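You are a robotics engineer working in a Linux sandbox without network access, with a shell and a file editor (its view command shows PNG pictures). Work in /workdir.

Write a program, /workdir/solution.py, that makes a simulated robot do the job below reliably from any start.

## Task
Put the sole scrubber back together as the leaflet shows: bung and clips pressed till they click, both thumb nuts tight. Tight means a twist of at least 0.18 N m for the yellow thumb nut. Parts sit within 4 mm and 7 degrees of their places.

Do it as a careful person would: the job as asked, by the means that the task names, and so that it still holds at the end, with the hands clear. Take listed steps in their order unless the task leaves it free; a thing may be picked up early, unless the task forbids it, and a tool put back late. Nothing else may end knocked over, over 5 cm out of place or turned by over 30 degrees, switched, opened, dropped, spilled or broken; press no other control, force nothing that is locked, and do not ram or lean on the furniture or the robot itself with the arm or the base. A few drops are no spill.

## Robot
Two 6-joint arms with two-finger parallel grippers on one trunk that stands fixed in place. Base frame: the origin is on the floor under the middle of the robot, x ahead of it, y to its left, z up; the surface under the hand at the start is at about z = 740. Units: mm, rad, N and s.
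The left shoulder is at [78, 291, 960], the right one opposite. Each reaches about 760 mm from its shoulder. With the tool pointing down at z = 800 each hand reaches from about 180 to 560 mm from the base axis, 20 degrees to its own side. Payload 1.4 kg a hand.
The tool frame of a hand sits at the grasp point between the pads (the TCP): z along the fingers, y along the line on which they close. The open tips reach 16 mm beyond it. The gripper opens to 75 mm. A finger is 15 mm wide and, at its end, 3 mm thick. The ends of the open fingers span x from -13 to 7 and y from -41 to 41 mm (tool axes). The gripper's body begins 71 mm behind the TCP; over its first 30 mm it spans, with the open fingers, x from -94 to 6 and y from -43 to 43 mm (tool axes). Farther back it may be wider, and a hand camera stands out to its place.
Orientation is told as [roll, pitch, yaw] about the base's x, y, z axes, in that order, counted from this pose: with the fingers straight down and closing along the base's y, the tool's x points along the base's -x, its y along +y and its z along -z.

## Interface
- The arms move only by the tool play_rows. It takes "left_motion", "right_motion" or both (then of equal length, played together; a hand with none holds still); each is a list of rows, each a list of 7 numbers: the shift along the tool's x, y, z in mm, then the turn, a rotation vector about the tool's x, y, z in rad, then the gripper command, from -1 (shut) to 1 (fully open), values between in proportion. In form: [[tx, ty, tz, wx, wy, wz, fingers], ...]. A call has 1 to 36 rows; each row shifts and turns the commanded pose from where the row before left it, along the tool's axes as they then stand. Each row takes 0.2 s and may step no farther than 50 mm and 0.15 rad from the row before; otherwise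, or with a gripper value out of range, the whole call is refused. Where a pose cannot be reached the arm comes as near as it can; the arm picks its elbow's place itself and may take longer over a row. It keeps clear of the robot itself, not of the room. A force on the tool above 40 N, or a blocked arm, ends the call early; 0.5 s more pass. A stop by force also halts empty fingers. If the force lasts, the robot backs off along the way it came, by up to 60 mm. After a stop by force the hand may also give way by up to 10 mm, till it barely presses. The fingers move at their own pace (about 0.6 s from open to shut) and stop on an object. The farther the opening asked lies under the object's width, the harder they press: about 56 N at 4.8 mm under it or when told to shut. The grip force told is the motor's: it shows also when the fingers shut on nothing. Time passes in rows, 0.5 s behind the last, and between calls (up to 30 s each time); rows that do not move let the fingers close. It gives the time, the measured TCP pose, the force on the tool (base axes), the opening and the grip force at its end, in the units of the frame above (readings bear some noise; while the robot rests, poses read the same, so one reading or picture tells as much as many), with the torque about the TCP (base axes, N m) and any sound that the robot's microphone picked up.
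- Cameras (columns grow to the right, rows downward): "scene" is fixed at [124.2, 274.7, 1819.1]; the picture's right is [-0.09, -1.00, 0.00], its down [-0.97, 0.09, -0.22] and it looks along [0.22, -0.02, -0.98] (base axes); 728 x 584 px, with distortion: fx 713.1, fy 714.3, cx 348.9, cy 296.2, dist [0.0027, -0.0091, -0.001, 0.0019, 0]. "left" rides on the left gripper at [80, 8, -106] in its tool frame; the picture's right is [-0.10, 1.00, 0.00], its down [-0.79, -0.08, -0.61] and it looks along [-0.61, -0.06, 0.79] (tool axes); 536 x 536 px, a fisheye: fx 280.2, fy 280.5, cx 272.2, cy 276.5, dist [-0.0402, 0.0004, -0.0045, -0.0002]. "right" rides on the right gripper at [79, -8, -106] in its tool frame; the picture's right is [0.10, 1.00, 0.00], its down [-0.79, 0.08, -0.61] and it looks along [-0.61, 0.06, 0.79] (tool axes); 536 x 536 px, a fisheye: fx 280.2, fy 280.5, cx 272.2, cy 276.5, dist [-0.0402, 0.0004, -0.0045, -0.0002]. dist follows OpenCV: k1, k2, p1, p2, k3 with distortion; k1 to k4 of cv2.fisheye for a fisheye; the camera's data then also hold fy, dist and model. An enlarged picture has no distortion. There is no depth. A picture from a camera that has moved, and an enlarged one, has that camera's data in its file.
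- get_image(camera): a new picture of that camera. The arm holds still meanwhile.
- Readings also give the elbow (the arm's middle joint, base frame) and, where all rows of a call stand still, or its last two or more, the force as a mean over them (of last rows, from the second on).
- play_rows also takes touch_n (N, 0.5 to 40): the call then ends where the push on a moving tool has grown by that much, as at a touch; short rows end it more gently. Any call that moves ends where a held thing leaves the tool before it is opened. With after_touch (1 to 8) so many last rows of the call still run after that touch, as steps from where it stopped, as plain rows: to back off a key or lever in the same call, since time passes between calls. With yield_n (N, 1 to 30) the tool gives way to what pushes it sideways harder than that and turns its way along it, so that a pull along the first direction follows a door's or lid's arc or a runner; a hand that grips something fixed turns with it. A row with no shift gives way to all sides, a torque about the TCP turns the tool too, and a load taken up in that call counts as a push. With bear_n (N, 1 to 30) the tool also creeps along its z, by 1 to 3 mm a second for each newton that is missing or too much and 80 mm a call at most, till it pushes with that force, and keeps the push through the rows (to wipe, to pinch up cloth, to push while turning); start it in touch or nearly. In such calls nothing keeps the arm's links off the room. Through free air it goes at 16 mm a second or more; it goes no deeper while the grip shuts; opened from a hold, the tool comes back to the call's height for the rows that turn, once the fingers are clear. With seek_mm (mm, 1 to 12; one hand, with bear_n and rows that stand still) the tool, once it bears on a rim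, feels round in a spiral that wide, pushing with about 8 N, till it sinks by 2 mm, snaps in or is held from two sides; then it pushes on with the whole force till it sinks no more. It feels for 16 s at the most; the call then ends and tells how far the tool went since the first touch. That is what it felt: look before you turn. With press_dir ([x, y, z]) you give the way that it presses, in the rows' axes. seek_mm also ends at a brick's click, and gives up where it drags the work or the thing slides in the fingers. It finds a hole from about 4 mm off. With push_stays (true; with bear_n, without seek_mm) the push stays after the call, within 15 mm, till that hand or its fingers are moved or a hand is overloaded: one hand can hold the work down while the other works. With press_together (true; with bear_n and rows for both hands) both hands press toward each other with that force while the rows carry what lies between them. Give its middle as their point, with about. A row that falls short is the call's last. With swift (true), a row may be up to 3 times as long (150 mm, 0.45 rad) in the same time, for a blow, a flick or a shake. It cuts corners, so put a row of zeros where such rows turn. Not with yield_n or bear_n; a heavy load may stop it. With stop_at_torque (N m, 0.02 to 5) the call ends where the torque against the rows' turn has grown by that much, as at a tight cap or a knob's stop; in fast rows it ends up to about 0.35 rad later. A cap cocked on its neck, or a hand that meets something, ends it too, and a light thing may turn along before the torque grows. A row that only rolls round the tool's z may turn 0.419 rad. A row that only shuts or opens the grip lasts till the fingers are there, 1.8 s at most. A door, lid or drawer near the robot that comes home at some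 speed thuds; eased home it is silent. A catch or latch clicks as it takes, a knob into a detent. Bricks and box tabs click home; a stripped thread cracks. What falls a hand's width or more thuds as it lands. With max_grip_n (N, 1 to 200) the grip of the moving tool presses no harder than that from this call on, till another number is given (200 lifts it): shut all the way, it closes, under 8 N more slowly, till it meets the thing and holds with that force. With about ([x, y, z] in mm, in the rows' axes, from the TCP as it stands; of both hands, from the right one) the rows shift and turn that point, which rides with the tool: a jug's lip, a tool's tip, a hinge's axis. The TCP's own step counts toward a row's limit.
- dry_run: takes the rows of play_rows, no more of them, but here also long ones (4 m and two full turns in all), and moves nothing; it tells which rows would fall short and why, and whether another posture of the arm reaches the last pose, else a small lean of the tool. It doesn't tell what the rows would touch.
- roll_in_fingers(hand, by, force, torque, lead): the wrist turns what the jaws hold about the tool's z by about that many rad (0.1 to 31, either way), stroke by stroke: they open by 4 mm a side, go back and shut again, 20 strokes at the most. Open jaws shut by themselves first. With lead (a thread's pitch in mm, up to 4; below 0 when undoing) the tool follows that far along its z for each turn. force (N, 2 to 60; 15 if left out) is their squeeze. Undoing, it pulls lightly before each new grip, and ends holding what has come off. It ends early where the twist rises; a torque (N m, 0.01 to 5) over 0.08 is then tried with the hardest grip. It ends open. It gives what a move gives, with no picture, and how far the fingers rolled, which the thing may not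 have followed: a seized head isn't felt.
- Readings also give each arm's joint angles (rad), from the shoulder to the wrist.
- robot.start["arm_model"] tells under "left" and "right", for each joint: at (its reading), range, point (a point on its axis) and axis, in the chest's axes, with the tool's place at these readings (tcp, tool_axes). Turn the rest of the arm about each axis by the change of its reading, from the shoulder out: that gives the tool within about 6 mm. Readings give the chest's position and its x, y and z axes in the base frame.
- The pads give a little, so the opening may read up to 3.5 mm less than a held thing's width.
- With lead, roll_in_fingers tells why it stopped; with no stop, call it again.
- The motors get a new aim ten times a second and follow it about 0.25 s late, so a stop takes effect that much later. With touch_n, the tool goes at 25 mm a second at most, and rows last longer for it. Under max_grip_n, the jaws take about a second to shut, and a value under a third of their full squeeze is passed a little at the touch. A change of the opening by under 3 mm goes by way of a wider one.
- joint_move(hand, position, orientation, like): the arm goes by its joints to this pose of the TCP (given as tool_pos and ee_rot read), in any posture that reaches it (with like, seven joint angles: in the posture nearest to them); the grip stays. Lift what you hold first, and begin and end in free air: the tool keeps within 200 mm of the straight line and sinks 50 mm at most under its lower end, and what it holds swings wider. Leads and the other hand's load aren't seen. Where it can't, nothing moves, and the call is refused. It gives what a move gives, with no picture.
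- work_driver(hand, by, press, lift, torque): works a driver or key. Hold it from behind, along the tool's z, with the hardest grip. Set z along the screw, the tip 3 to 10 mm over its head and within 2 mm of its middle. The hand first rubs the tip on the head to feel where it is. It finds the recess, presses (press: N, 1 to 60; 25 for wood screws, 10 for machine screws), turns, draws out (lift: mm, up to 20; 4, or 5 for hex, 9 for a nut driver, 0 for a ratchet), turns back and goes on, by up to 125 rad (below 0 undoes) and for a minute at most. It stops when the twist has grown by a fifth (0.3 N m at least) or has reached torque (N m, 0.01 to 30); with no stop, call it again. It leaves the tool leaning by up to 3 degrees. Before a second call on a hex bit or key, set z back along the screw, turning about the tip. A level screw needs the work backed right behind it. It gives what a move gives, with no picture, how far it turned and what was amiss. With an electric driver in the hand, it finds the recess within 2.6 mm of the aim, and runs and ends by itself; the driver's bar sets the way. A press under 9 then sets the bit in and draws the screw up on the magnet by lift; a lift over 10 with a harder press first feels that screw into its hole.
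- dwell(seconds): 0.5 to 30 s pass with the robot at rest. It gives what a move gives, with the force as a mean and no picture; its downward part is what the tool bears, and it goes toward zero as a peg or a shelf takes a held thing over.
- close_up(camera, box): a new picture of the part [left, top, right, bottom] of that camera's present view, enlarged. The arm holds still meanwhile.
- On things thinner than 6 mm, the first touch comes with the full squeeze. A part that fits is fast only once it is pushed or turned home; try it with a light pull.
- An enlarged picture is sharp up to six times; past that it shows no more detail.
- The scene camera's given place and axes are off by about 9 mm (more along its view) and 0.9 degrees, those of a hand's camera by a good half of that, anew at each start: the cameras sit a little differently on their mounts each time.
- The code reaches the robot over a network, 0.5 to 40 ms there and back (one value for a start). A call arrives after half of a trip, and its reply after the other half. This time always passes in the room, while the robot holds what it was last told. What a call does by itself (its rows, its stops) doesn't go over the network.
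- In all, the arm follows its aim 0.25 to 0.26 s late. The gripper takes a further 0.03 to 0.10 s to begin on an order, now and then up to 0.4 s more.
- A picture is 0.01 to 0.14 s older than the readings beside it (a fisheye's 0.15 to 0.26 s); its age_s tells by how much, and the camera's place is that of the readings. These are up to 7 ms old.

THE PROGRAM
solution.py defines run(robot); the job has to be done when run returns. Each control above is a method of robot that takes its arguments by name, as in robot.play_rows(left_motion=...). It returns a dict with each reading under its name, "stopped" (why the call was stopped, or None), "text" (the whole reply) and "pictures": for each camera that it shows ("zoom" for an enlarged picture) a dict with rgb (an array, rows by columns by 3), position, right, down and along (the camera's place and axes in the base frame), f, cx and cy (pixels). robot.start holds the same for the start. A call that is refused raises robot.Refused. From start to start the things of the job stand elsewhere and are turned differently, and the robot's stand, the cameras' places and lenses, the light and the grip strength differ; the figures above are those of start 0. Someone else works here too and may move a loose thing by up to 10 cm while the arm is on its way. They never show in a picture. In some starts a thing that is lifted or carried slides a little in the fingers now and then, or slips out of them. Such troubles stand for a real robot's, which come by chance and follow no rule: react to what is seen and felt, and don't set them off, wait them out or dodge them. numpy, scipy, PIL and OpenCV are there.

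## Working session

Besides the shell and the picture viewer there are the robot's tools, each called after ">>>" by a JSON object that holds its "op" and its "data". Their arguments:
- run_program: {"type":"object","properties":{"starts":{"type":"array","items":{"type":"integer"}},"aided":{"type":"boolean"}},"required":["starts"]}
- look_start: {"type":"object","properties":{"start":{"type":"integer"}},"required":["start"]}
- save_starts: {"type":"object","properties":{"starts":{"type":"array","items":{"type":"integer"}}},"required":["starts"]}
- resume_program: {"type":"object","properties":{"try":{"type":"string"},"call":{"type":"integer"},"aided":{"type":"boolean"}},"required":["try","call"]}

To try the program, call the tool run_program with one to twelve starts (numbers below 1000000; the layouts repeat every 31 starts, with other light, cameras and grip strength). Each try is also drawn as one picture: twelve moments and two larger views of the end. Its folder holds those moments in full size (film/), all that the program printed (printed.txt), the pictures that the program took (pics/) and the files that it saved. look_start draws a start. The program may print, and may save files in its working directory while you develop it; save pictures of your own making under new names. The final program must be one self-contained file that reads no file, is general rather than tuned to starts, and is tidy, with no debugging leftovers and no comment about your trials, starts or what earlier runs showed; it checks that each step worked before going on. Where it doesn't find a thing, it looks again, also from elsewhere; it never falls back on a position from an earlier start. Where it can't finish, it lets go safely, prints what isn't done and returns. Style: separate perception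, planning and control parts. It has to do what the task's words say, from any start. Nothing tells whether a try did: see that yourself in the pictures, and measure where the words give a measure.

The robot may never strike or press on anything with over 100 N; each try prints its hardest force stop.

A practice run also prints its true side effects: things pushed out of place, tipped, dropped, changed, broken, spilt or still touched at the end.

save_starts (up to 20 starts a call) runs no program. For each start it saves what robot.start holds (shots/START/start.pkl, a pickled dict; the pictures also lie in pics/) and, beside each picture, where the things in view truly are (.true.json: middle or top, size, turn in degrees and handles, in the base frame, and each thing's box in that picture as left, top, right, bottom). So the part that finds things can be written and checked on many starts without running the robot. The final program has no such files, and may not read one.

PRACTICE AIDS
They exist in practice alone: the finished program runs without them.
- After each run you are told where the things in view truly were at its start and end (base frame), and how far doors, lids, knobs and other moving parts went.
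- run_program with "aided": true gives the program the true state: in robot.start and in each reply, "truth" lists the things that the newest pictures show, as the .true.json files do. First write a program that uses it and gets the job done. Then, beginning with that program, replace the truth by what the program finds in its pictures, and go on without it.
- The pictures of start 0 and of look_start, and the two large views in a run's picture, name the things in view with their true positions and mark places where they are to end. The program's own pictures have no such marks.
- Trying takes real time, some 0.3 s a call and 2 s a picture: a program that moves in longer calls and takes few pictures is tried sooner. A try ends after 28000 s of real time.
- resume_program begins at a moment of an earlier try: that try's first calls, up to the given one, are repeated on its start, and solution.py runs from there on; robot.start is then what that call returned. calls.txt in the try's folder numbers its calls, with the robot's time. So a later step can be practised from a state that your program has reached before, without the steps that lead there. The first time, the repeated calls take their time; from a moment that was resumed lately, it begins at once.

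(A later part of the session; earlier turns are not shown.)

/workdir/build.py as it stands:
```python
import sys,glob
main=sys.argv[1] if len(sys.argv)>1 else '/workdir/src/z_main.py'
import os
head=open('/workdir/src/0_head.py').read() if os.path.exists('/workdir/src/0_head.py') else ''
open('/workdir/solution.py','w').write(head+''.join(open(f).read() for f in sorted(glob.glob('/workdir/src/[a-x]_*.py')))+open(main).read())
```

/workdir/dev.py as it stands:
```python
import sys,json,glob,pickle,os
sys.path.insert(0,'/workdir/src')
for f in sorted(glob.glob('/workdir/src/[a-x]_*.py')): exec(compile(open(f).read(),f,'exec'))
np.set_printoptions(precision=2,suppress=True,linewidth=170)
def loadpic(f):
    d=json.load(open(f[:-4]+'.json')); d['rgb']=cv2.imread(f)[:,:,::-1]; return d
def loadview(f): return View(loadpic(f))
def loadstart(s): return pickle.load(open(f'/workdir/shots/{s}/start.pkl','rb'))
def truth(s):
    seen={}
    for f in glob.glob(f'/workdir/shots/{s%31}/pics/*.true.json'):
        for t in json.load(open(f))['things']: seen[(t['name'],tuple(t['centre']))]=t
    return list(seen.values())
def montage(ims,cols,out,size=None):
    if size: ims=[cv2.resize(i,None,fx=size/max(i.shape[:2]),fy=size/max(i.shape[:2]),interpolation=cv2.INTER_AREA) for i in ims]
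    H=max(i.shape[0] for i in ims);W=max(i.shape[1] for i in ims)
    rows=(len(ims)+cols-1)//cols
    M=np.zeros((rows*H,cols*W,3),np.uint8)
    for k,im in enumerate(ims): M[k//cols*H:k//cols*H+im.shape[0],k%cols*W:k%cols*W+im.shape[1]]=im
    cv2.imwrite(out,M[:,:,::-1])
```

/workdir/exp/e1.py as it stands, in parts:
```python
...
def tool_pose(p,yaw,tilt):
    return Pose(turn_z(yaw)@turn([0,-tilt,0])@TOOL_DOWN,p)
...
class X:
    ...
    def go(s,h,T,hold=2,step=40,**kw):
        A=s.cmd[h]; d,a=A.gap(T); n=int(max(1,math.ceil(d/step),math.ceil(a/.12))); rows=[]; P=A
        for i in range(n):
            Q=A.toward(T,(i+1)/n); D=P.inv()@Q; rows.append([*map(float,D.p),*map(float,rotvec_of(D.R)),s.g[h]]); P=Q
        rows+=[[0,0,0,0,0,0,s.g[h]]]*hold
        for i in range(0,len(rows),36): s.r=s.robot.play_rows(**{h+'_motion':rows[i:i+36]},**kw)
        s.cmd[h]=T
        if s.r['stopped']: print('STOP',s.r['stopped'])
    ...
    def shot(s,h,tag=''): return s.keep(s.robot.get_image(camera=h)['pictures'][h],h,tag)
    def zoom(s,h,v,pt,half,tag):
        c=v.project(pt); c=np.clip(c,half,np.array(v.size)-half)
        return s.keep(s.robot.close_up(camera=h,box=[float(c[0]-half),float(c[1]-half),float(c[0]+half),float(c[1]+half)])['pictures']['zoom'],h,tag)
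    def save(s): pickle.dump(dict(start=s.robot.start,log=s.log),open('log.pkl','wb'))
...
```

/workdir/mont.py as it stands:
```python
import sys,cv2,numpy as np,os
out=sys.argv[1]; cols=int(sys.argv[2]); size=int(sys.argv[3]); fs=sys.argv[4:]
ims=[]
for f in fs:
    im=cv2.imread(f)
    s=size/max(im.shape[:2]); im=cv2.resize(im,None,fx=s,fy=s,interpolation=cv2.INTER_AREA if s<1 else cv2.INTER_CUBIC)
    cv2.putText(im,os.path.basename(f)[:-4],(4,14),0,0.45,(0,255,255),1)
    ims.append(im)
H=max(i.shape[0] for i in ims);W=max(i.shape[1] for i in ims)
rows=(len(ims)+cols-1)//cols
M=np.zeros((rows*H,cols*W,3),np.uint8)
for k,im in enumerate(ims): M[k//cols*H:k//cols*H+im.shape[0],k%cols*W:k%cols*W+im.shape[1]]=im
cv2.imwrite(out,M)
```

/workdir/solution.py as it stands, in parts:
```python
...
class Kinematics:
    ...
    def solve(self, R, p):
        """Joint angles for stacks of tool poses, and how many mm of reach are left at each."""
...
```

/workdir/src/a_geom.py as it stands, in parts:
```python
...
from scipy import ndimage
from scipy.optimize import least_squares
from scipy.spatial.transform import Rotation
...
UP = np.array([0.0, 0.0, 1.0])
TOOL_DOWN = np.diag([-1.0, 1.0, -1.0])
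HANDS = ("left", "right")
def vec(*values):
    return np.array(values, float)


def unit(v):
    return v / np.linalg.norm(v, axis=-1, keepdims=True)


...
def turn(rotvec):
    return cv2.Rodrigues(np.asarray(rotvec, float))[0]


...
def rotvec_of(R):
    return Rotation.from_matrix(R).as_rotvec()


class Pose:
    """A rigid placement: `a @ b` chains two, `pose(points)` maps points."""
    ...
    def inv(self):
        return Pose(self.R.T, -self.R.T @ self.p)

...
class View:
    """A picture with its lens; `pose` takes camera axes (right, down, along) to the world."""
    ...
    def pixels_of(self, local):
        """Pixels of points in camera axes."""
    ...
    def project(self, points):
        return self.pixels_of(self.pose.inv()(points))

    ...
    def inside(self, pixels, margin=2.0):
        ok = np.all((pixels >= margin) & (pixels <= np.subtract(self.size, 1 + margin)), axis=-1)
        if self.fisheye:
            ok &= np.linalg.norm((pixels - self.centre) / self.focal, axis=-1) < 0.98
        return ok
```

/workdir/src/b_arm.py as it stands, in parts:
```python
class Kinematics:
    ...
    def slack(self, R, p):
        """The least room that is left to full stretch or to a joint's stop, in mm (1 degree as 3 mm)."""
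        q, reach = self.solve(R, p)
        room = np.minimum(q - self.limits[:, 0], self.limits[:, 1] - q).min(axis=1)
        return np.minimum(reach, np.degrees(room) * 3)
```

View /workdir/tmp/a.png

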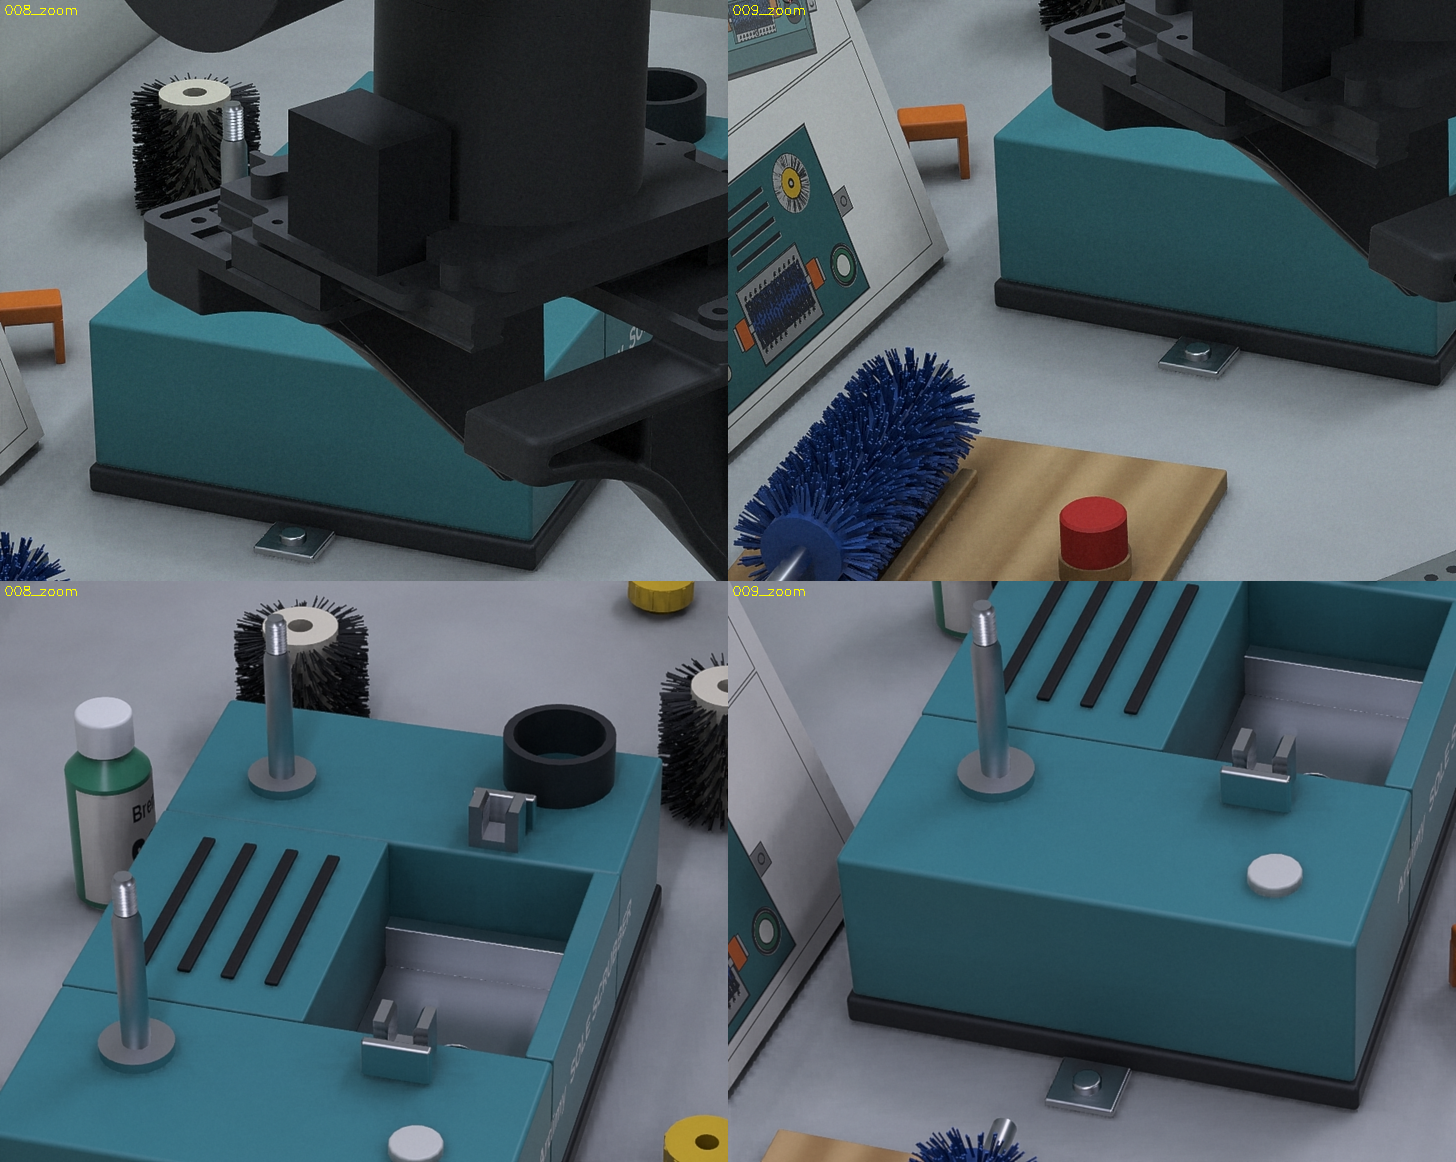

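```bash
cd /workdir; sed '/^def run/,$d' exp/e1.py > exp/common.py; cat exp/common.py > exp/e2.py; cat >> exp/e2.py <<'E'
def run(robot):
    x=X(robot); t0=time.time()
    x.go('right',tool_pose(vec(170,-560,1000),-1.1,0))
    h='left'; k=x.k[h]
    v=View(robot.start['pictures']['scene'])
    def best(cands):
        cands=list(cands); s=k.slack(np.array([c.R for c in cands]),np.array([c.p for c in cands])); return cands[int(np.argmax(np.minimum(s,30)))],s.max()
    p=vec(370,330,990); ray=unit(p+vec(0,0,70)-v.pose.p)
    for axis in 'yx':
        c=[]
        for sg in (1,-1):
            z=unit(-UP+ray*(ray@UP)); a=ray*sg
            c.append(Pose(np.array([np.cross(a,z),a,z] if axis=='y' else [a,np.cross(z,a),z]).T,p))
        T,s=best(c); print(axis,s)
        for g in (1,-1):
            x.g[h]=g; x.go(h,T,hold=5); x.zoom('scene',v,T(vec(0,0,-90)),125,'grip')
    x.g[h]=1
    x.go(h,tool_pose(vec(330,250,1000),0,0))
    things={t['name']:t for t in robot.start['truth']} if isinstance(robot.start['truth'],list) else None
    print(things)
    for name,c,half in (('bung',(389,349,760),45),('sieve',(260,345,748),90),('roller',(469,357,771),110),('nut',(286,-40,748),45),('clip',(396,-204,753),45),('bottle',(334,-127,782),80),('brush',(587,-86,767),60),('bear',(400,150,815),45)):
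        c=vec(*c); h='left' if c[1]>0 else 'right'; k=x.k[h]
        if name=='nut': x.go('left',tool_pose(vec(330,250,1000),0,0)); x.go('left',tool_pose(vec(170,560,1000),1.1,0)); x.go(h,tool_pose(vec(330,-250,1000),0,0))
        if name=='bear': x.go('right',tool_pose(vec(330,-250,1000),0,0)); x.go('right',tool_pose(vec(170,-560,1000),-1.1,0)); x.go(h,tool_pose(vec(330,250,1000),0,0))
        az=math.atan2(*(c-k.foot)[1::-1])
        for dy,tilt,back in ((0,0.,-55),(1.3,0.2,0),(-1.3,0.2,0),(0,.45,40)):
            d=vec(math.cos(az+dy),math.sin(az+dy),0)
            T=tool_pose(vec(c[0],c[1],(905 if name in('brush','bear') else 860 if c[1]<0 else 835))-d*back,az+dy,tilt)
            if k.slack(T.R[None],T.p[None])[0]<2: print('skip',name,dy,tilt); continue
            x.go(h,Pose(x.cmd[h].R,vec(*x.cmd[h].p[:2],920)),hold=0); x.go(h,Pose(T.R,vec(*T.p[:2],920)),hold=0)
            x.go(h,T); v=x.shot(h,name); x.zoom(h,v,c,half,name+'_z')
    x.save(); print(time.time()-t0)
E
sed -i "/things=/d;/print(things)/d" exp/e2.py; python3 build.py exp/e2.py
```

```text
(no output)
```

>>> {"op": "run_program", "data": {"starts": [4]}}

```text
start 4: the program ran to its end; ended at 190 s after 161 calls; force stops 0; side effects: none; picture: runs/007_start4/film.png
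truly, at the start (base frame, mm): steel sieve middle [260.0, 345.0, 748.0], turned -34.0 degrees; blue roller brush middle [469.0, 357.0, 771.0], turned -84.0 degrees; green soap bottle middle [334.0, -127.0, 782.0], turned -1.0 degrees; black side brush middle [587.0, -86.0, 767.0], turned 19.0 degrees; black side brush middle [432.0, -134.0, 771.0], turned -16.0 degrees; red drain bung middle [389.0, 349.0, 760.0], turned -84.0 degrees; orange axle clip middle [585.0, 82.0, 753.0], turned 121.0 degrees; yellow thumb nut middle [285.0, -195.0, 748.0], turned -155.0 degrees; orange axle clip middle [396.0, -204.0, 753.0], turned -164.0 degrees; yellow thumb nut middle [286.0, -40.0, 748.0], turned -175.0 degrees; wooden draining board middle [436.0, 353.0, 748.0], turned -84.0 degrees; leaflet middle [617.0, 361.0, 883.0], turned -90.0 degrees
truly, at the end (base frame, mm): steel sieve middle [260.0, 345.0, 748.0], turned -34.0 degrees; blue roller brush middle [469.0, 357.0, 771.0], turned -84.0 degrees; green soap bottle middle [334.0, -127.0, 782.0], turned -1.0 degrees; black side brush middle [587.0, -86.0, 767.0], turned 19.0 degrees; black side brush middle [432.0, -134.0, 771.0], turned -16.0 degrees; red drain bung middle [389.0, 349.0, 760.0], turned -84.0 degrees; orange axle clip middle [585.0, 82.0, 753.0], turned 121.0 degrees; yellow thumb nut middle [285.0, -195.0, 748.0], turned -155.0 degrees; orange axle clip middle [396.0, -204.0, 753.0], turned -164.0 degrees; yellow thumb nut middle [286.0, -40.0, 748.0], turned -175.0 degrees; wooden draining board middle [436.0, 353.0, 748.0], turned -84.0 degrees; leaflet middle [617.0, 361.0, 883.0], turned -90.0 degrees
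y -0.2970216098511786
x 6.555821561458841
skip brush 0 0.0
skip brush 1.3 0.2
skip brush -1.3 0.2
261.59157848358154
```

```bash
cd /workdir; python3 - <<'E'
from dev import *
L=pickle.load(open('runs/007_start4/log.pkl','rb'))['log']
montage([l['pic']['rgb'] for l in L if l['tag']=='grip'],2,'tmp/a.png')
ims=[]
for i,l in enumerate(L):
    if l['tag'].endswith('_z'):
        im=l['pic']['rgb'].copy(); cv2.putText(im,str(i),(5,25),0,.8,(255,0,0),2); ims.append(im)
montage(ims,6,'tmp/b.png',330)
E
```

```text
(no output)
```

View /workdir/tmp/a.png

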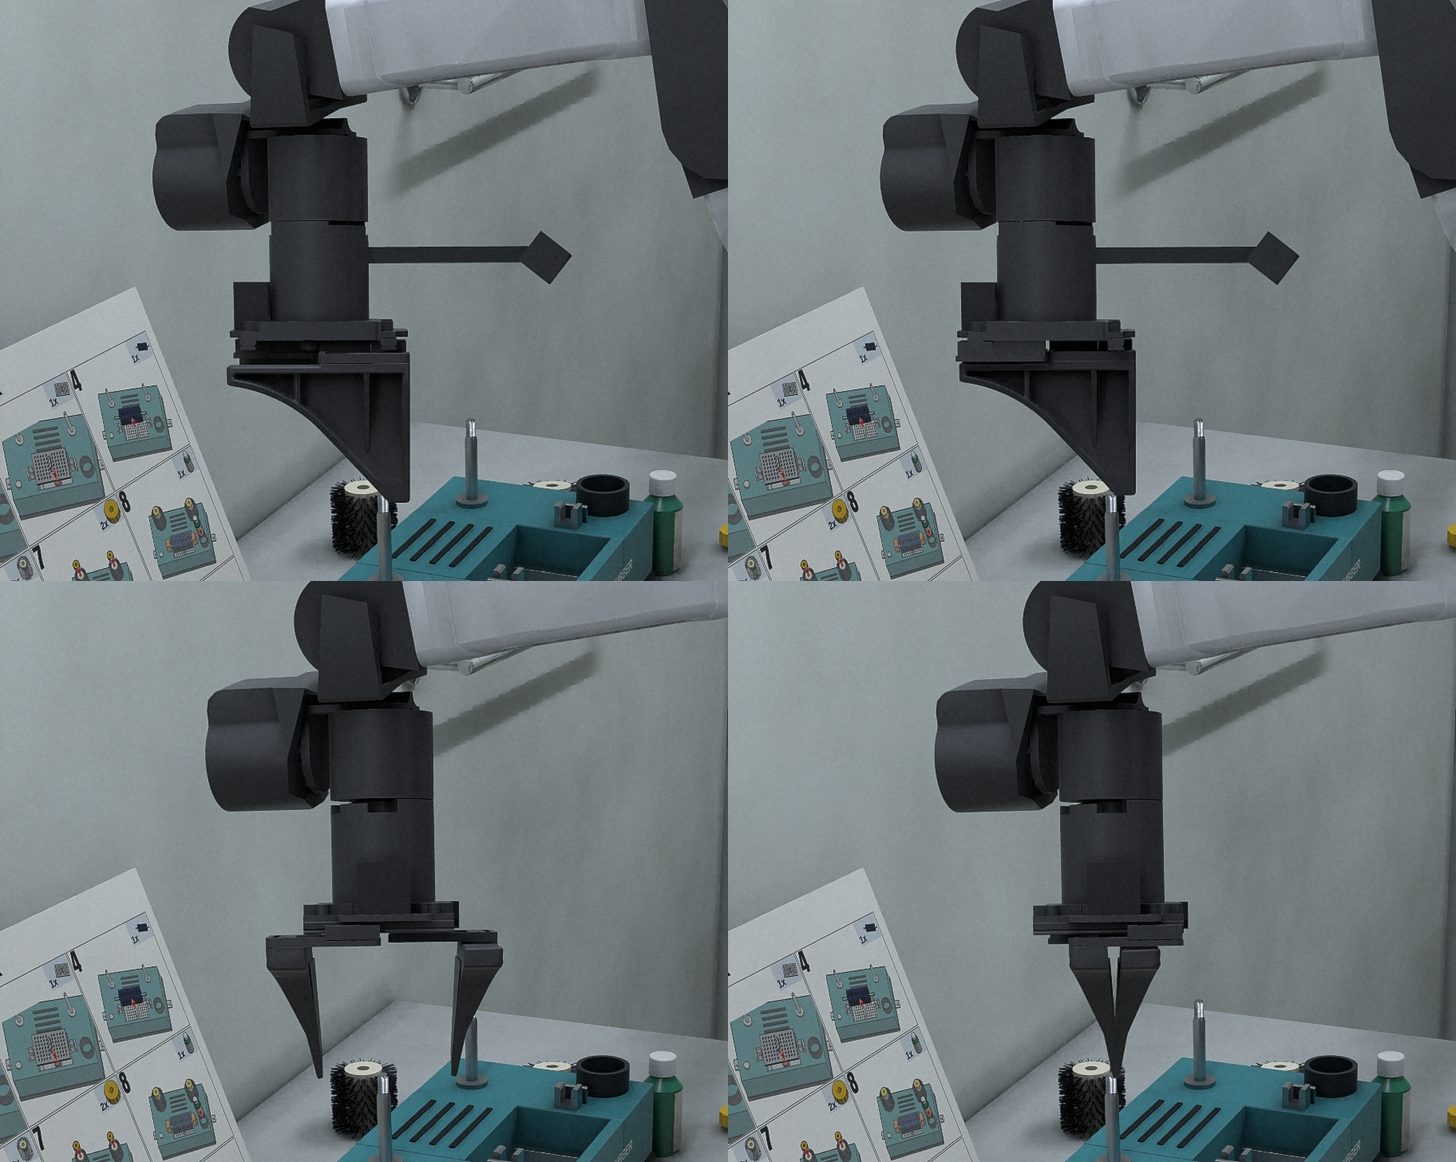

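View /workdir/tmp/b.png

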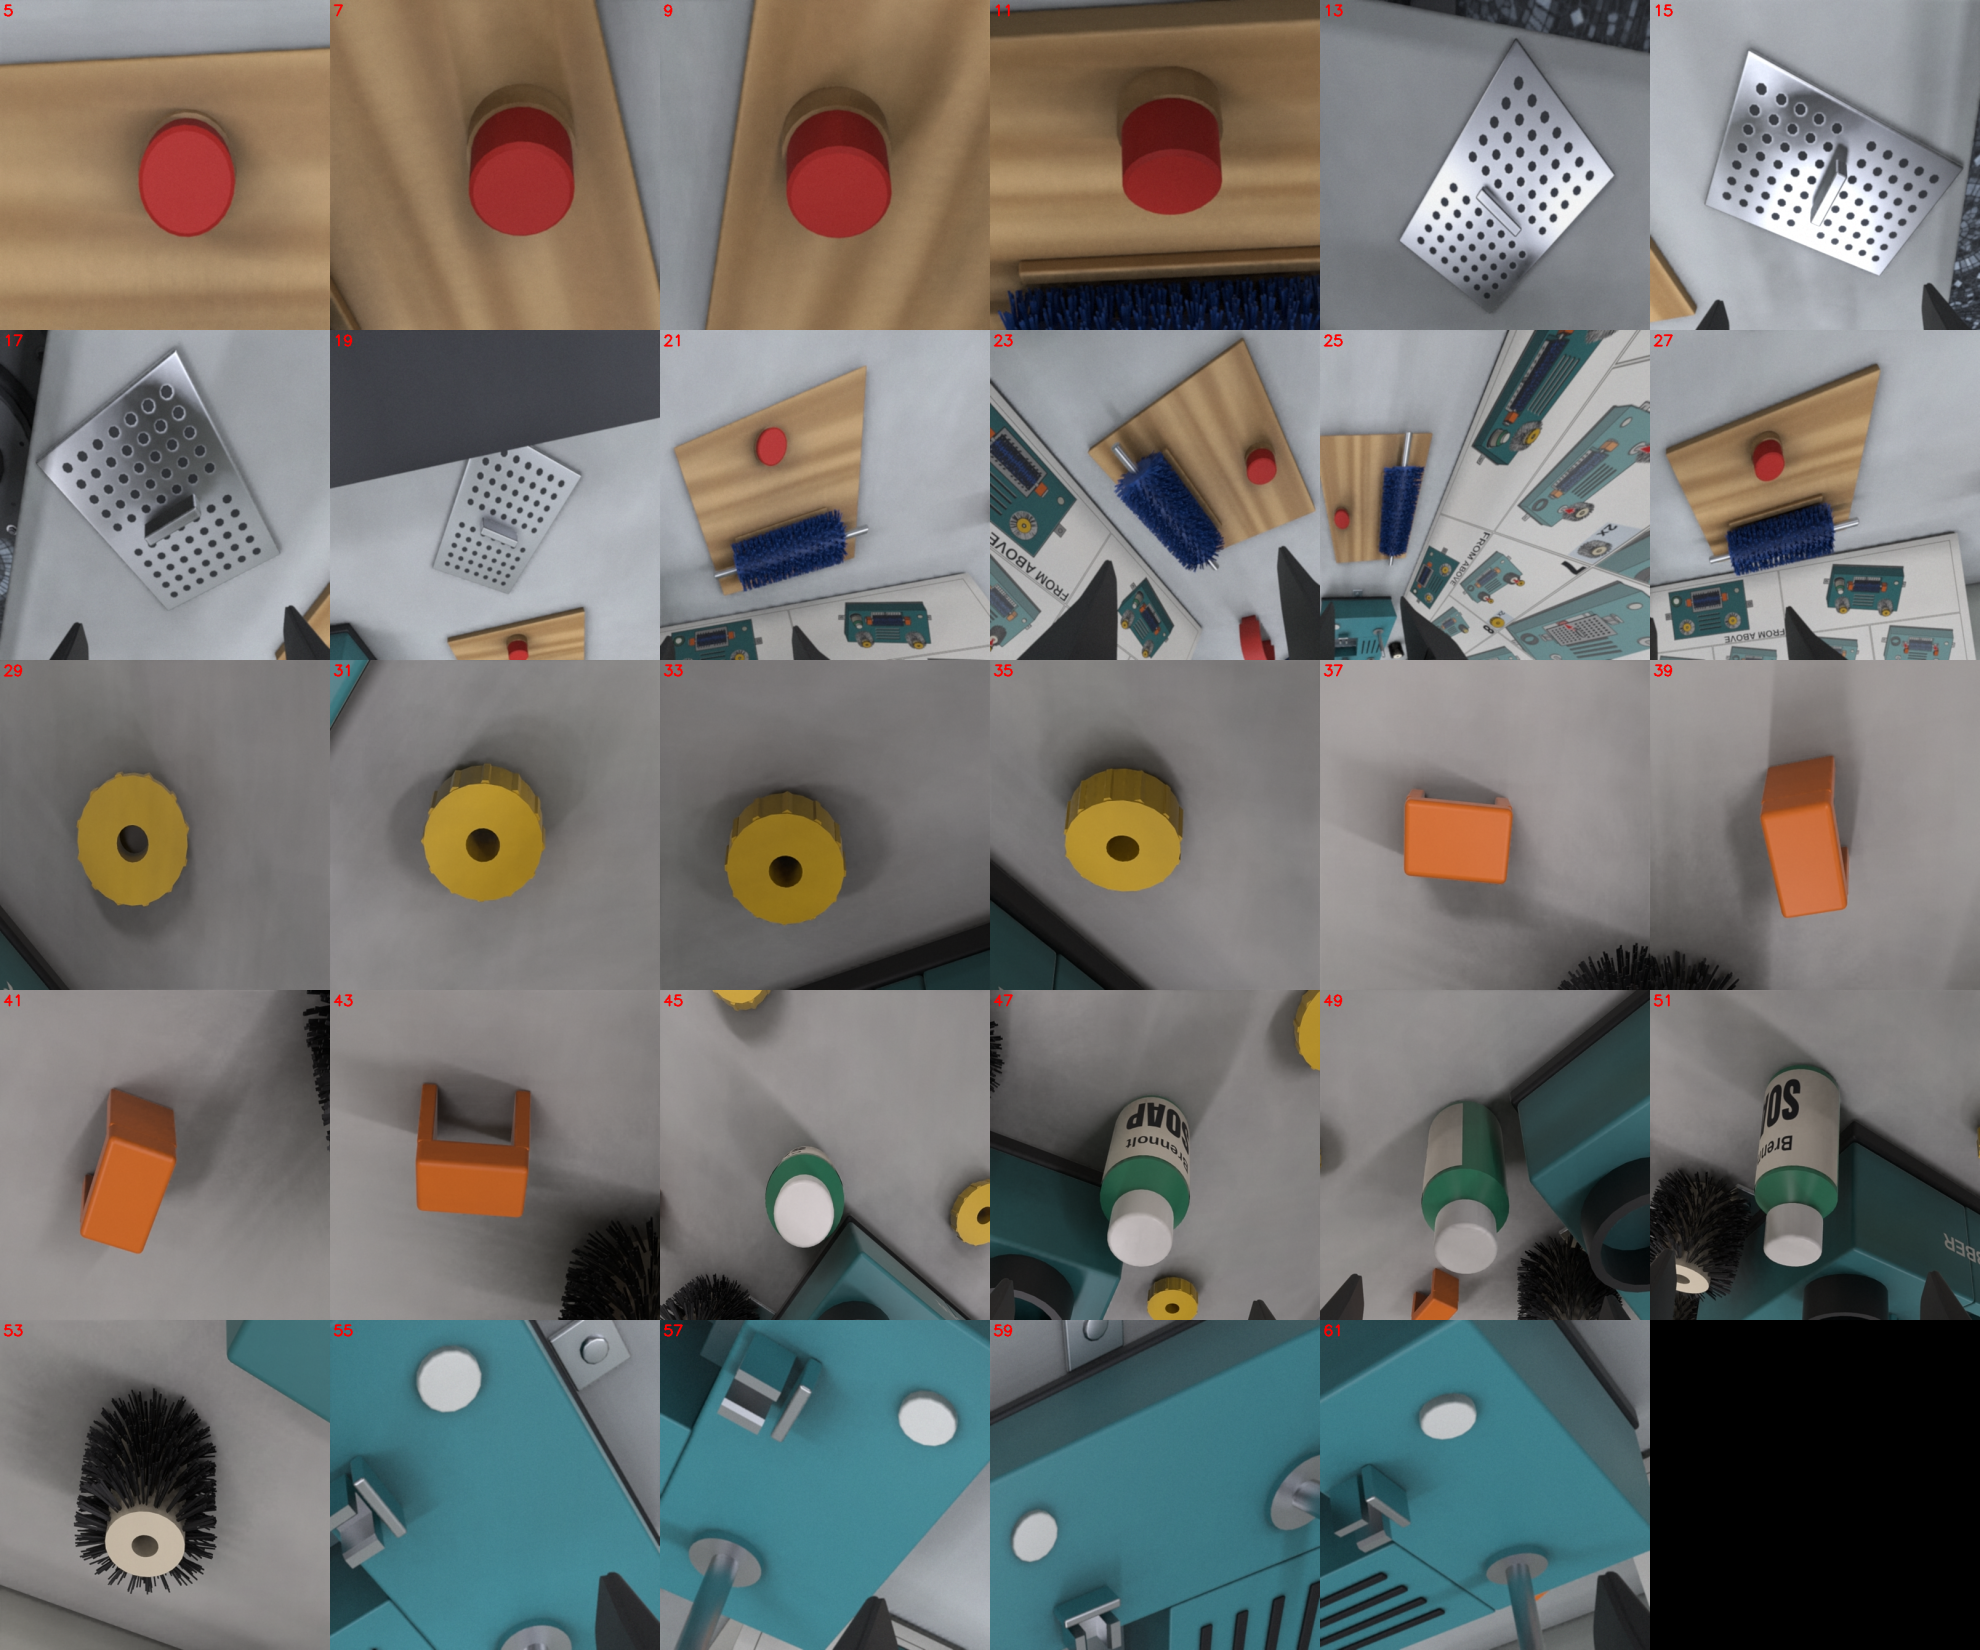

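```bash
cd /workdir
sed -i 's/^from scipy.optimize import least_squares/from scipy.optimize import least_squares\nfrom scipy.spatial import ConvexHull/' src/a_geom.py
cat > src/c_solids.py <<'E'


class Solid:
    """A convex body. `top` and `side` tell how strongly its faces show the colour looked for (nan: unknown)."""

    def __init__(self, corners, top=math.nan, side=math.nan):
        self.corners = np.asarray(corners, float)
        self.top, self.side = top, side
        hull = ConvexHull(self.corners)
        self.planes = hull.equations[np.unique(hull.equations.round(4), axis=0, return_index=True)[1]]
        self.middle = (self.corners.min(0) + self.corners.max(0)) / 2
        self.radius = np.linalg.norm(self.corners - self.middle, axis=1).max()
        face, slot = np.nonzero(hull.neighbors > np.arange(len(hull.neighbors))[:, None])
        sides = np.stack([hull.equations[face, :3], hull.equations[hull.neighbors[face, slot], :3]], 1)
        ends = np.stack([hull.simplices[face, (slot + 1) % 3], hull.simplices[face, (slot + 2) % 3]], 1)
        bent = np.sum(sides[:, 0] * sides[:, 1], axis=1) < 0.9999
        self.ends, self.sides = self.corners[ends[bent]], sides[bent]

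    def depth(self, points):
        """Roughly the distance of points from the body, below zero inside it."""
        return (points @ self.planes[:, :3].T + self.planes[:, 3]).max(axis=-1)

    def hit(self, eye, rays, swell=0.0):
        """How far each ray goes before it enters the body (inf if never), and whether through the top."""
        reach, on_top = np.full(len(rays), np.inf), np.zeros(len(rays), bool)
        to_middle = self.middle - eye
        near = np.nonzero(to_middle @ to_middle - (rays @ to_middle) ** 2 < (self.radius + 2 * swell) ** 2)[0]
        slope = rays[near] @ self.planes[:, :3].T + 1e-12
        at = -(self.planes[:, :3] @ eye + self.planes[:, 3] - swell) / slope
        entries = np.where(slope < 0, at, -np.inf)
        first = entries.max(axis=1)
        struck = (first > 0) & (first <= np.where(slope > 0, at, np.inf).min(axis=1))
        reach[near[struck]] = first[struck]
        on_top[near] = self.planes[entries.argmax(axis=1), 2] > 0.6
        return reach, on_top

    def outline(self, eye, spacing):
        """Points, directions and lengths of the pieces of crease and silhouette that face the eye."""
        facing = np.einsum("ekj,ej->ek", self.sides, eye - self.ends[:, 0]) > 0
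        crease = np.sum(self.sides[:, 0] * self.sides[:, 1], axis=1) < 0.85
        ends = self.ends[(facing[:, 0] != facing[:, 1]) | (crease & facing[:, 0])]
        span = ends[:, 1] - ends[:, 0]
        length = np.linalg.norm(span, axis=1)
        counts = np.maximum(np.round(length / spacing).astype(int), 1)
        edge = np.repeat(np.arange(len(ends)), counts)
        share = (np.arange(len(edge)) - np.repeat(np.cumsum(counts) - counts, counts) + 0.5) / counts[edge]
        return ends[edge, 0] + share[:, None] * span[edge], unit(span[edge]), (length / counts)[edge]


def block(x, y, z, *shades):
    return Solid([(a, b, c) for a in x for b in y for c in z], *shades)


def ring_points(radius, z, centre=(0.0, 0.0), count=24):
    angles = np.arange(count) * 2 * math.pi / count
    radius = radius * 2 / (1 + math.cos(math.pi / count))
    return np.stack([centre[0] + radius * np.cos(angles), centre[1] + radius * np.sin(angles), np.full(count, z)], 1)


def drum(radius, z, *shades, centre=(0.0, 0.0), top_radius=None):
    return Solid(np.vstack([ring_points(radius, z[0], centre), ring_points(top_radius or radius, z[1], centre)]), *shades)


def shaft(radius, x, *shades):
    return Solid(np.vstack([ring_points(radius, x[0]), ring_points(radius, x[1])])[:, ::-1], *shades)


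def cast(solids, eye, rays, swell=0.0):
    """Distance to the first solid along each ray, and that face's shade (0 where there is none)."""
    reach, shade = np.full(len(rays), np.inf), np.zeros(len(rays))
    for solid in solids:
        at, on_top = solid.hit(eye, rays, swell)
        nearer = at < reach
        reach[nearer] = at[nearer]
        shade[nearer] = np.where(on_top[nearer], solid.top, solid.side)
    return reach, shade
E
cat > src/e_track.py <<'E'


# =============================================================================
# Perception: fitting shapes to pictures
# =============================================================================


def sample(image, pixels):
    flat = np.asarray(pixels, np.float32).reshape(-1, 2)
    values = ndimage.map_coordinates(image, flat[:, ::-1].T, order=1, mode="nearest")
    return values.reshape(np.shape(pixels)[:-1])


def hidden(eye, points, screens, swell):
    """Which world points lie behind one of the screens, given as (solids, pose) pairs."""
    rays, span = unit(points - eye), np.linalg.norm(points - eye, axis=1)
    behind = np.zeros(len(points), bool)
    for solids, pose in screens:
        behind |= cast(solids, pose.inv()(eye), rays @ pose.R, swell)[0] < span + 2 * swell
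    return behind


class Edges:
    """The edges that a shape should show in a view, each matched to the nearest fitting step in an image."""

    def __init__(self, view, image, solids, pose, screens, radius, spacing):
        self.view = view
        local = view.pose.inv() @ pose
        eye = local.inv().p
        points, along, length = (np.concatenate(part) for part in zip(*(s.outline(eye, spacing) for s in solids)))
        rays, span = unit(points - eye), np.linalg.norm(points - eye, axis=1)
        across = unit(np.cross(rays, along) + 1e-9)
        reach, shade = cast(solids, eye, unit(np.vstack([points + 0.25 * across, points - 0.25 * across]) - eye))
        reach, shade = reach.reshape(2, -1), shade.reshape(2, -1)
        step = shade[0] - shade[1]
        pixels = view.pixels_of(local(points))
        keep = (np.abs(np.nan_to_num(step)) > 0.25) & (reach.min(axis=0) > span - 2.0) & view.inside(pixels, 3)
        keep[keep] = ~hidden(view.pose.p, pose(points[keep]), screens, 2.0)
        self.points, pixels, step, length = points[keep], pixels[keep], step[keep], length[keep]
        tangent = view.pixels_of(local(self.points + along[keep])) - pixels
        stretch = np.linalg.norm(tangent, axis=1) + 1e-9
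        tangent /= stretch[:, None]
        self.normals = tangent[:, ::-1] * (1, -1)
        rising = np.sum((view.pixels_of(local(self.points + across[keep])) - pixels) * self.normals, axis=1) * step
        self.normals *= np.sign(rising)[:, None]
        self.expected = np.abs(step) * np.minimum(length * stretch / 4, 1.0)
        self._match(image, pixels, tangent, np.abs(step), radius)

    def _match(self, image, pixels, tangent, step, radius):
        offsets = np.arange(-radius - 2, radius + 2.01, 0.5)
        grid = pixels[:, None] + offsets[:, None] * self.normals[:, None]
        profile = sum(sample(image, grid + k * tangent[:, None]) for k in (-1, 0, 1)) / 3
        slope = ndimage.gaussian_filter1d(profile, 1.6, axis=1, order=1, mode="nearest") * 2
        peaks = np.zeros_like(slope)
        peaks[:, 1:-1] = slope[:, 1:-1] * ((slope[:, 1:-1] >= slope[:, :-2]) & (slope[:, 1:-1] > slope[:, 2:]))
        best = np.clip(np.argmax(peaks * np.exp(-0.5 * (offsets / (0.8 * radius)) ** 2), axis=1), 1, len(offsets) - 2)
        rows = np.arange(len(best))
        before, peak, after = (slope[rows, best + k] for k in (-1, 0, 1))
        shift = np.clip(0.5 * (before - after) / np.minimum(before - 2 * peak + after, -1e-9), -1, 1)
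        self.found = pixels + (offsets[best] + 0.5 * shift)[:, None] * self.normals
        self.weights = self.expected * np.clip(peaks[rows, best] / (0.12 * step) - 0.25, 0, 1)

    def misfit(self, pose):
        return np.sum((self.view.project(pose(self.points)) - self.found) * self.normals, axis=1)


def nudged(pose, change):
    return pose @ Pose(turn(change[:3]), change[3:])


def fit_shape(shots, solids, guess, spread, radii, spacing, start=None):
    """Refines a shape's pose on shots, which are (view, image, screens).

    `spread` is how far the guess may be off, as three angles and three lengths in the shape's own axes, or as a
    6 x 6 covariance. Gives the pose, the share of its edges that were found, and its covariance.
    """
    spread = np.asarray(spread, float)
    trust = np.diag(spread ** -2) if spread.ndim == 1 else np.linalg.inv(spread)
    offset = guess.inv() @ (start or guess)
    change = np.concatenate([rotvec_of(offset.R), offset.p])
    steps = np.diag([1e-4] * 3 + [1e-2] * 3)
    for radius in radii:
        pose = nudged(guess, change)
        sets = [Edges(view, image, solids, pose, screens, radius, spacing) for view, image, screens in shots]
        weights = np.concatenate([edges.weights for edges in sets])
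        if weights.sum() < 3:
            return pose, 0.0, np.linalg.inv(trust)

        def misfit(at):
            return np.concatenate([edges.misfit(nudged(guess, at)) for edges in sets])

        error = misfit(change)
        slopes = np.stack([(misfit(change + step) - error) / step.max() for step in steps], 1)
        move = np.zeros(6)
        for scale in np.geomspace(radius / 2, max(radius / 8, 0.45), 5):
            firm = weights / (1 + ((error + slopes @ move) / scale) ** 2) ** 2 / (3 * scale) ** 2
            sure = (slopes.T * firm) @ slopes + trust
            move = -np.linalg.solve(sure, (slopes.T * firm) @ error + trust @ change)
        change = change + move
    near = np.abs(misfit(change)) < max(1.2, radii[-1] / 2.5)
    return nudged(guess, change), weights[near].sum() / sum(edges.expected.sum() for edges in sets), np.linalg.inv(sure)
E
cat > viz.py <<'E'
from dev import *
def draw_edges(view,image,solids,pose,screens=(),radius=3,spacing=3,scale=1,im=None,allpts=False):
    im=cv2.resize(view.rgb,None,fx=scale,fy=scale,interpolation=cv2.INTER_CUBIC) if im is None else im
    e=Edges(view,image,solids,pose,screens,radius,spacing)
    px=view.project(pose(e.points)); r=e.misfit(pose)
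    for p,w,x,rr in zip(px,e.weights,e.expected,r):
        q=np.round(((p+.5)*scale-.5)*16).astype(int)
        cv2.circle(im,tuple(map(int,q)),14,(0,255,0) if w>.3*x and abs(rr)<max(1.2,radius/2.5) else (255,0,0),-1,cv2.LINE_AA,4)
    return im
def draw_wire(view,solids,pose,scale=1,im=None,col=(255,0,255),spacing=1.0):
    im=cv2.resize(view.rgb,None,fx=scale,fy=scale,interpolation=cv2.INTER_CUBIC) if im is None else im
    eye=pose.inv()(view.pose.p)
    P=np.vstack([s.outline(eye,spacing)[0] for s in solids])
    ok=cast(solids,eye,unit(P-eye))[0]>np.linalg.norm(P-eye,axis=1)-1.0
    for p in view.project(pose(P[ok])):
        if np.abs(p).max()<5000:
            q=np.round(((p+.5)*scale-.5)*16).astype(int); cv2.circle(im,tuple(map(int,q)),8,col,-1,cv2.LINE_AA,4)
    return im
def label(im,t): 
    im=np.ascontiguousarray(im); cv2.putText(im,str(t),(4,16),0,.55,(0,0,0),3); cv2.putText(im,str(t),(4,16),0,.55,(255,255,0),1); return im
E
python3 - <<'E'
from dev import *
def rd(r,h): return Pose(Rotation.from_euler('xyz',r[h+'_ee_rot']).as_matrix()@TOOL_DOWN, r[h+'_tool_pos'])
for s in range(0,31,3):
    d=loadstart(s); o=[]
    for h in HANDS:
        C=rd(d,h).inv()@View(d['pictures'][h]).pose; o.append((C.p,np.degrees(rotvec_of(C.R))))
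    print(s,o, d['pictures']['left']['cx'],d['pictures']['left']['dist'])
for s in (4,8,10,21):
    L=pickle.load(open(f'runs/006_start{s}/log.pkl','rb'))['log']
    for i in (2,5,25):
        rgb=L[i]['pic']['rgb']; hsv=cv2.cvtColor(rgb,cv2.COLOR_RGB2HSV).astype(int)
        m=(abs(hsv[...,0]-92)<12)&(hsv[...,1]>80); g=(hsv[...,1]<40)&(hsv[...,2]>110)
        print(s,L[i]['hand'],np.percentile(rgb[m],[20,70],axis=0).ravel(),np.median(rgb[g],axis=0))
E
```

```text
0 [(array([  79.88,    7.37, -106.35]), array([-28.43, -31.33,  91.81])), (array([  78.71,   -7.65, -106.3 ]), array([-30.46, -27.64,  81.09]))] 272.2 [-0.04  0.   -0.   -0.  ]
3 [(array([  78.93,    7.78, -106.02]), array([-28.45, -31.4 ,  91.77])), (array([  80.3 ,   -7.47, -105.83]), array([-30.52, -27.7 ,  81.02]))] 272.2 [-0.04  0.   -0.   -0.  ]
6 [(array([  79.4 ,    8.19, -105.95]), array([-28.42, -31.32,  91.76])), (array([  80.61,   -7.84, -106.05]), array([-30.55, -27.73,  81.11]))] 272.2 [-0.04  0.   -0.   -0.  ]
9 [(array([  79.  ,    8.01, -105.84]), array([-28.46, -31.48,  91.78])), (array([  80.13,   -6.93, -105.95]), array([-30.54, -27.76,  81.16]))] 272.2 [-0.04  0.   -0.   -0.  ]
12 [(array([  80.38,    8.3 , -105.73]), array([-28.46, -31.27,  91.79])), (array([  79.75,   -8.84, -105.9 ]), array([-30.55, -27.62,  81.12]))] 272.2 [-0.04  0.   -0.   -0.  ]
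15 [(array([  79.61,    8.22, -105.8 ]), array([-28.49, -31.38,  91.66])), (array([  80.21,   -8.1 , -106.32]), array([-30.51, -27.64,  81.05]))] 272.2 [-0.04  0.   -0.   -0.  ]
18 [(array([  79.75,    8.12, -106.43]), array([-28.29, -31.41,  91.87])), (array([  80.12,   -8.3 , -106.24]), array([-30.41, -27.71,  81.18]))] 272.2 [-0.04  0.   -0.   -0.  ]
21 [(array([  79.7 ,    7.58, -106.33]), array([-28.4 , -31.37,  91.77])), (array([  79.07,   -8.01, -105.86]), array([-30.6 , -27.78,  81.15]))] 272.2 [-0.04  0.   -0.   -0.  ]
24 [(array([  79.94,    7.83, -105.89]), array([-28.54, -31.38,  91.85])), (array([  79.39,   -8.31, -106.02]), array([-30.57, -27.76,  81.22]))] 272.2 [-0.04  0.   -0.   -0.  ]
27 [(array([  78.87,    7.94, -105.94]), array([-28.4 , -31.41,  91.67])), (array([  79.78,   -7.3 , -106.42]), array([-30.59, -27.7 ,  81.11]))] 272.2 [-0.04  0.   -0.   -0.  ]
30 [(array([  79.76,    7.54, -106.3 ]), array([-28.55, -31.39,  91.9 ])), (array([  78.39,   -7.96, -106.22]), array([-30.69, -27.69,  81.16]))] 272.2 [-0.04  0.   -0.   -0.  ]
4 scene [34. 68. 74. 40. 77. 83.] [131. 140. 145.]
4 left [ 38.  66.  70.  66. 123. 135.] [161. 164. 167.]
4 right [ 53.  84.  89.  77. 119. 125.] [140. 137. 136.]
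8 scene [ 39.  73.  82.  56. 111. 129.] [137. 140. 152.]
8 left [ 34.  64.  75.  61. 121. 144.] [138. 148. 158.]
8 right [ 26.  50.  57.  57. 111. 126.] [141. 147. 156.]
10 scene [ 86. 139. 149. 100. 168. 179.] [194. 192. 195.]
10 left [ 41.  71.  74.  72. 128. 134.] [167. 163. 160.]
10 right [ 36.  62.  64.  81. 142. 144.] [195. 184. 177.]
21 scene [ 46.  81.  92.  65. 126. 145.] [142. 152. 165.]
21 left [ 46.  77.  84.  82. 140. 155.] [173. 178. 182.]
21 right [ 26.  53.  58.  54. 106. 117.] [145. 156. 160.]
```

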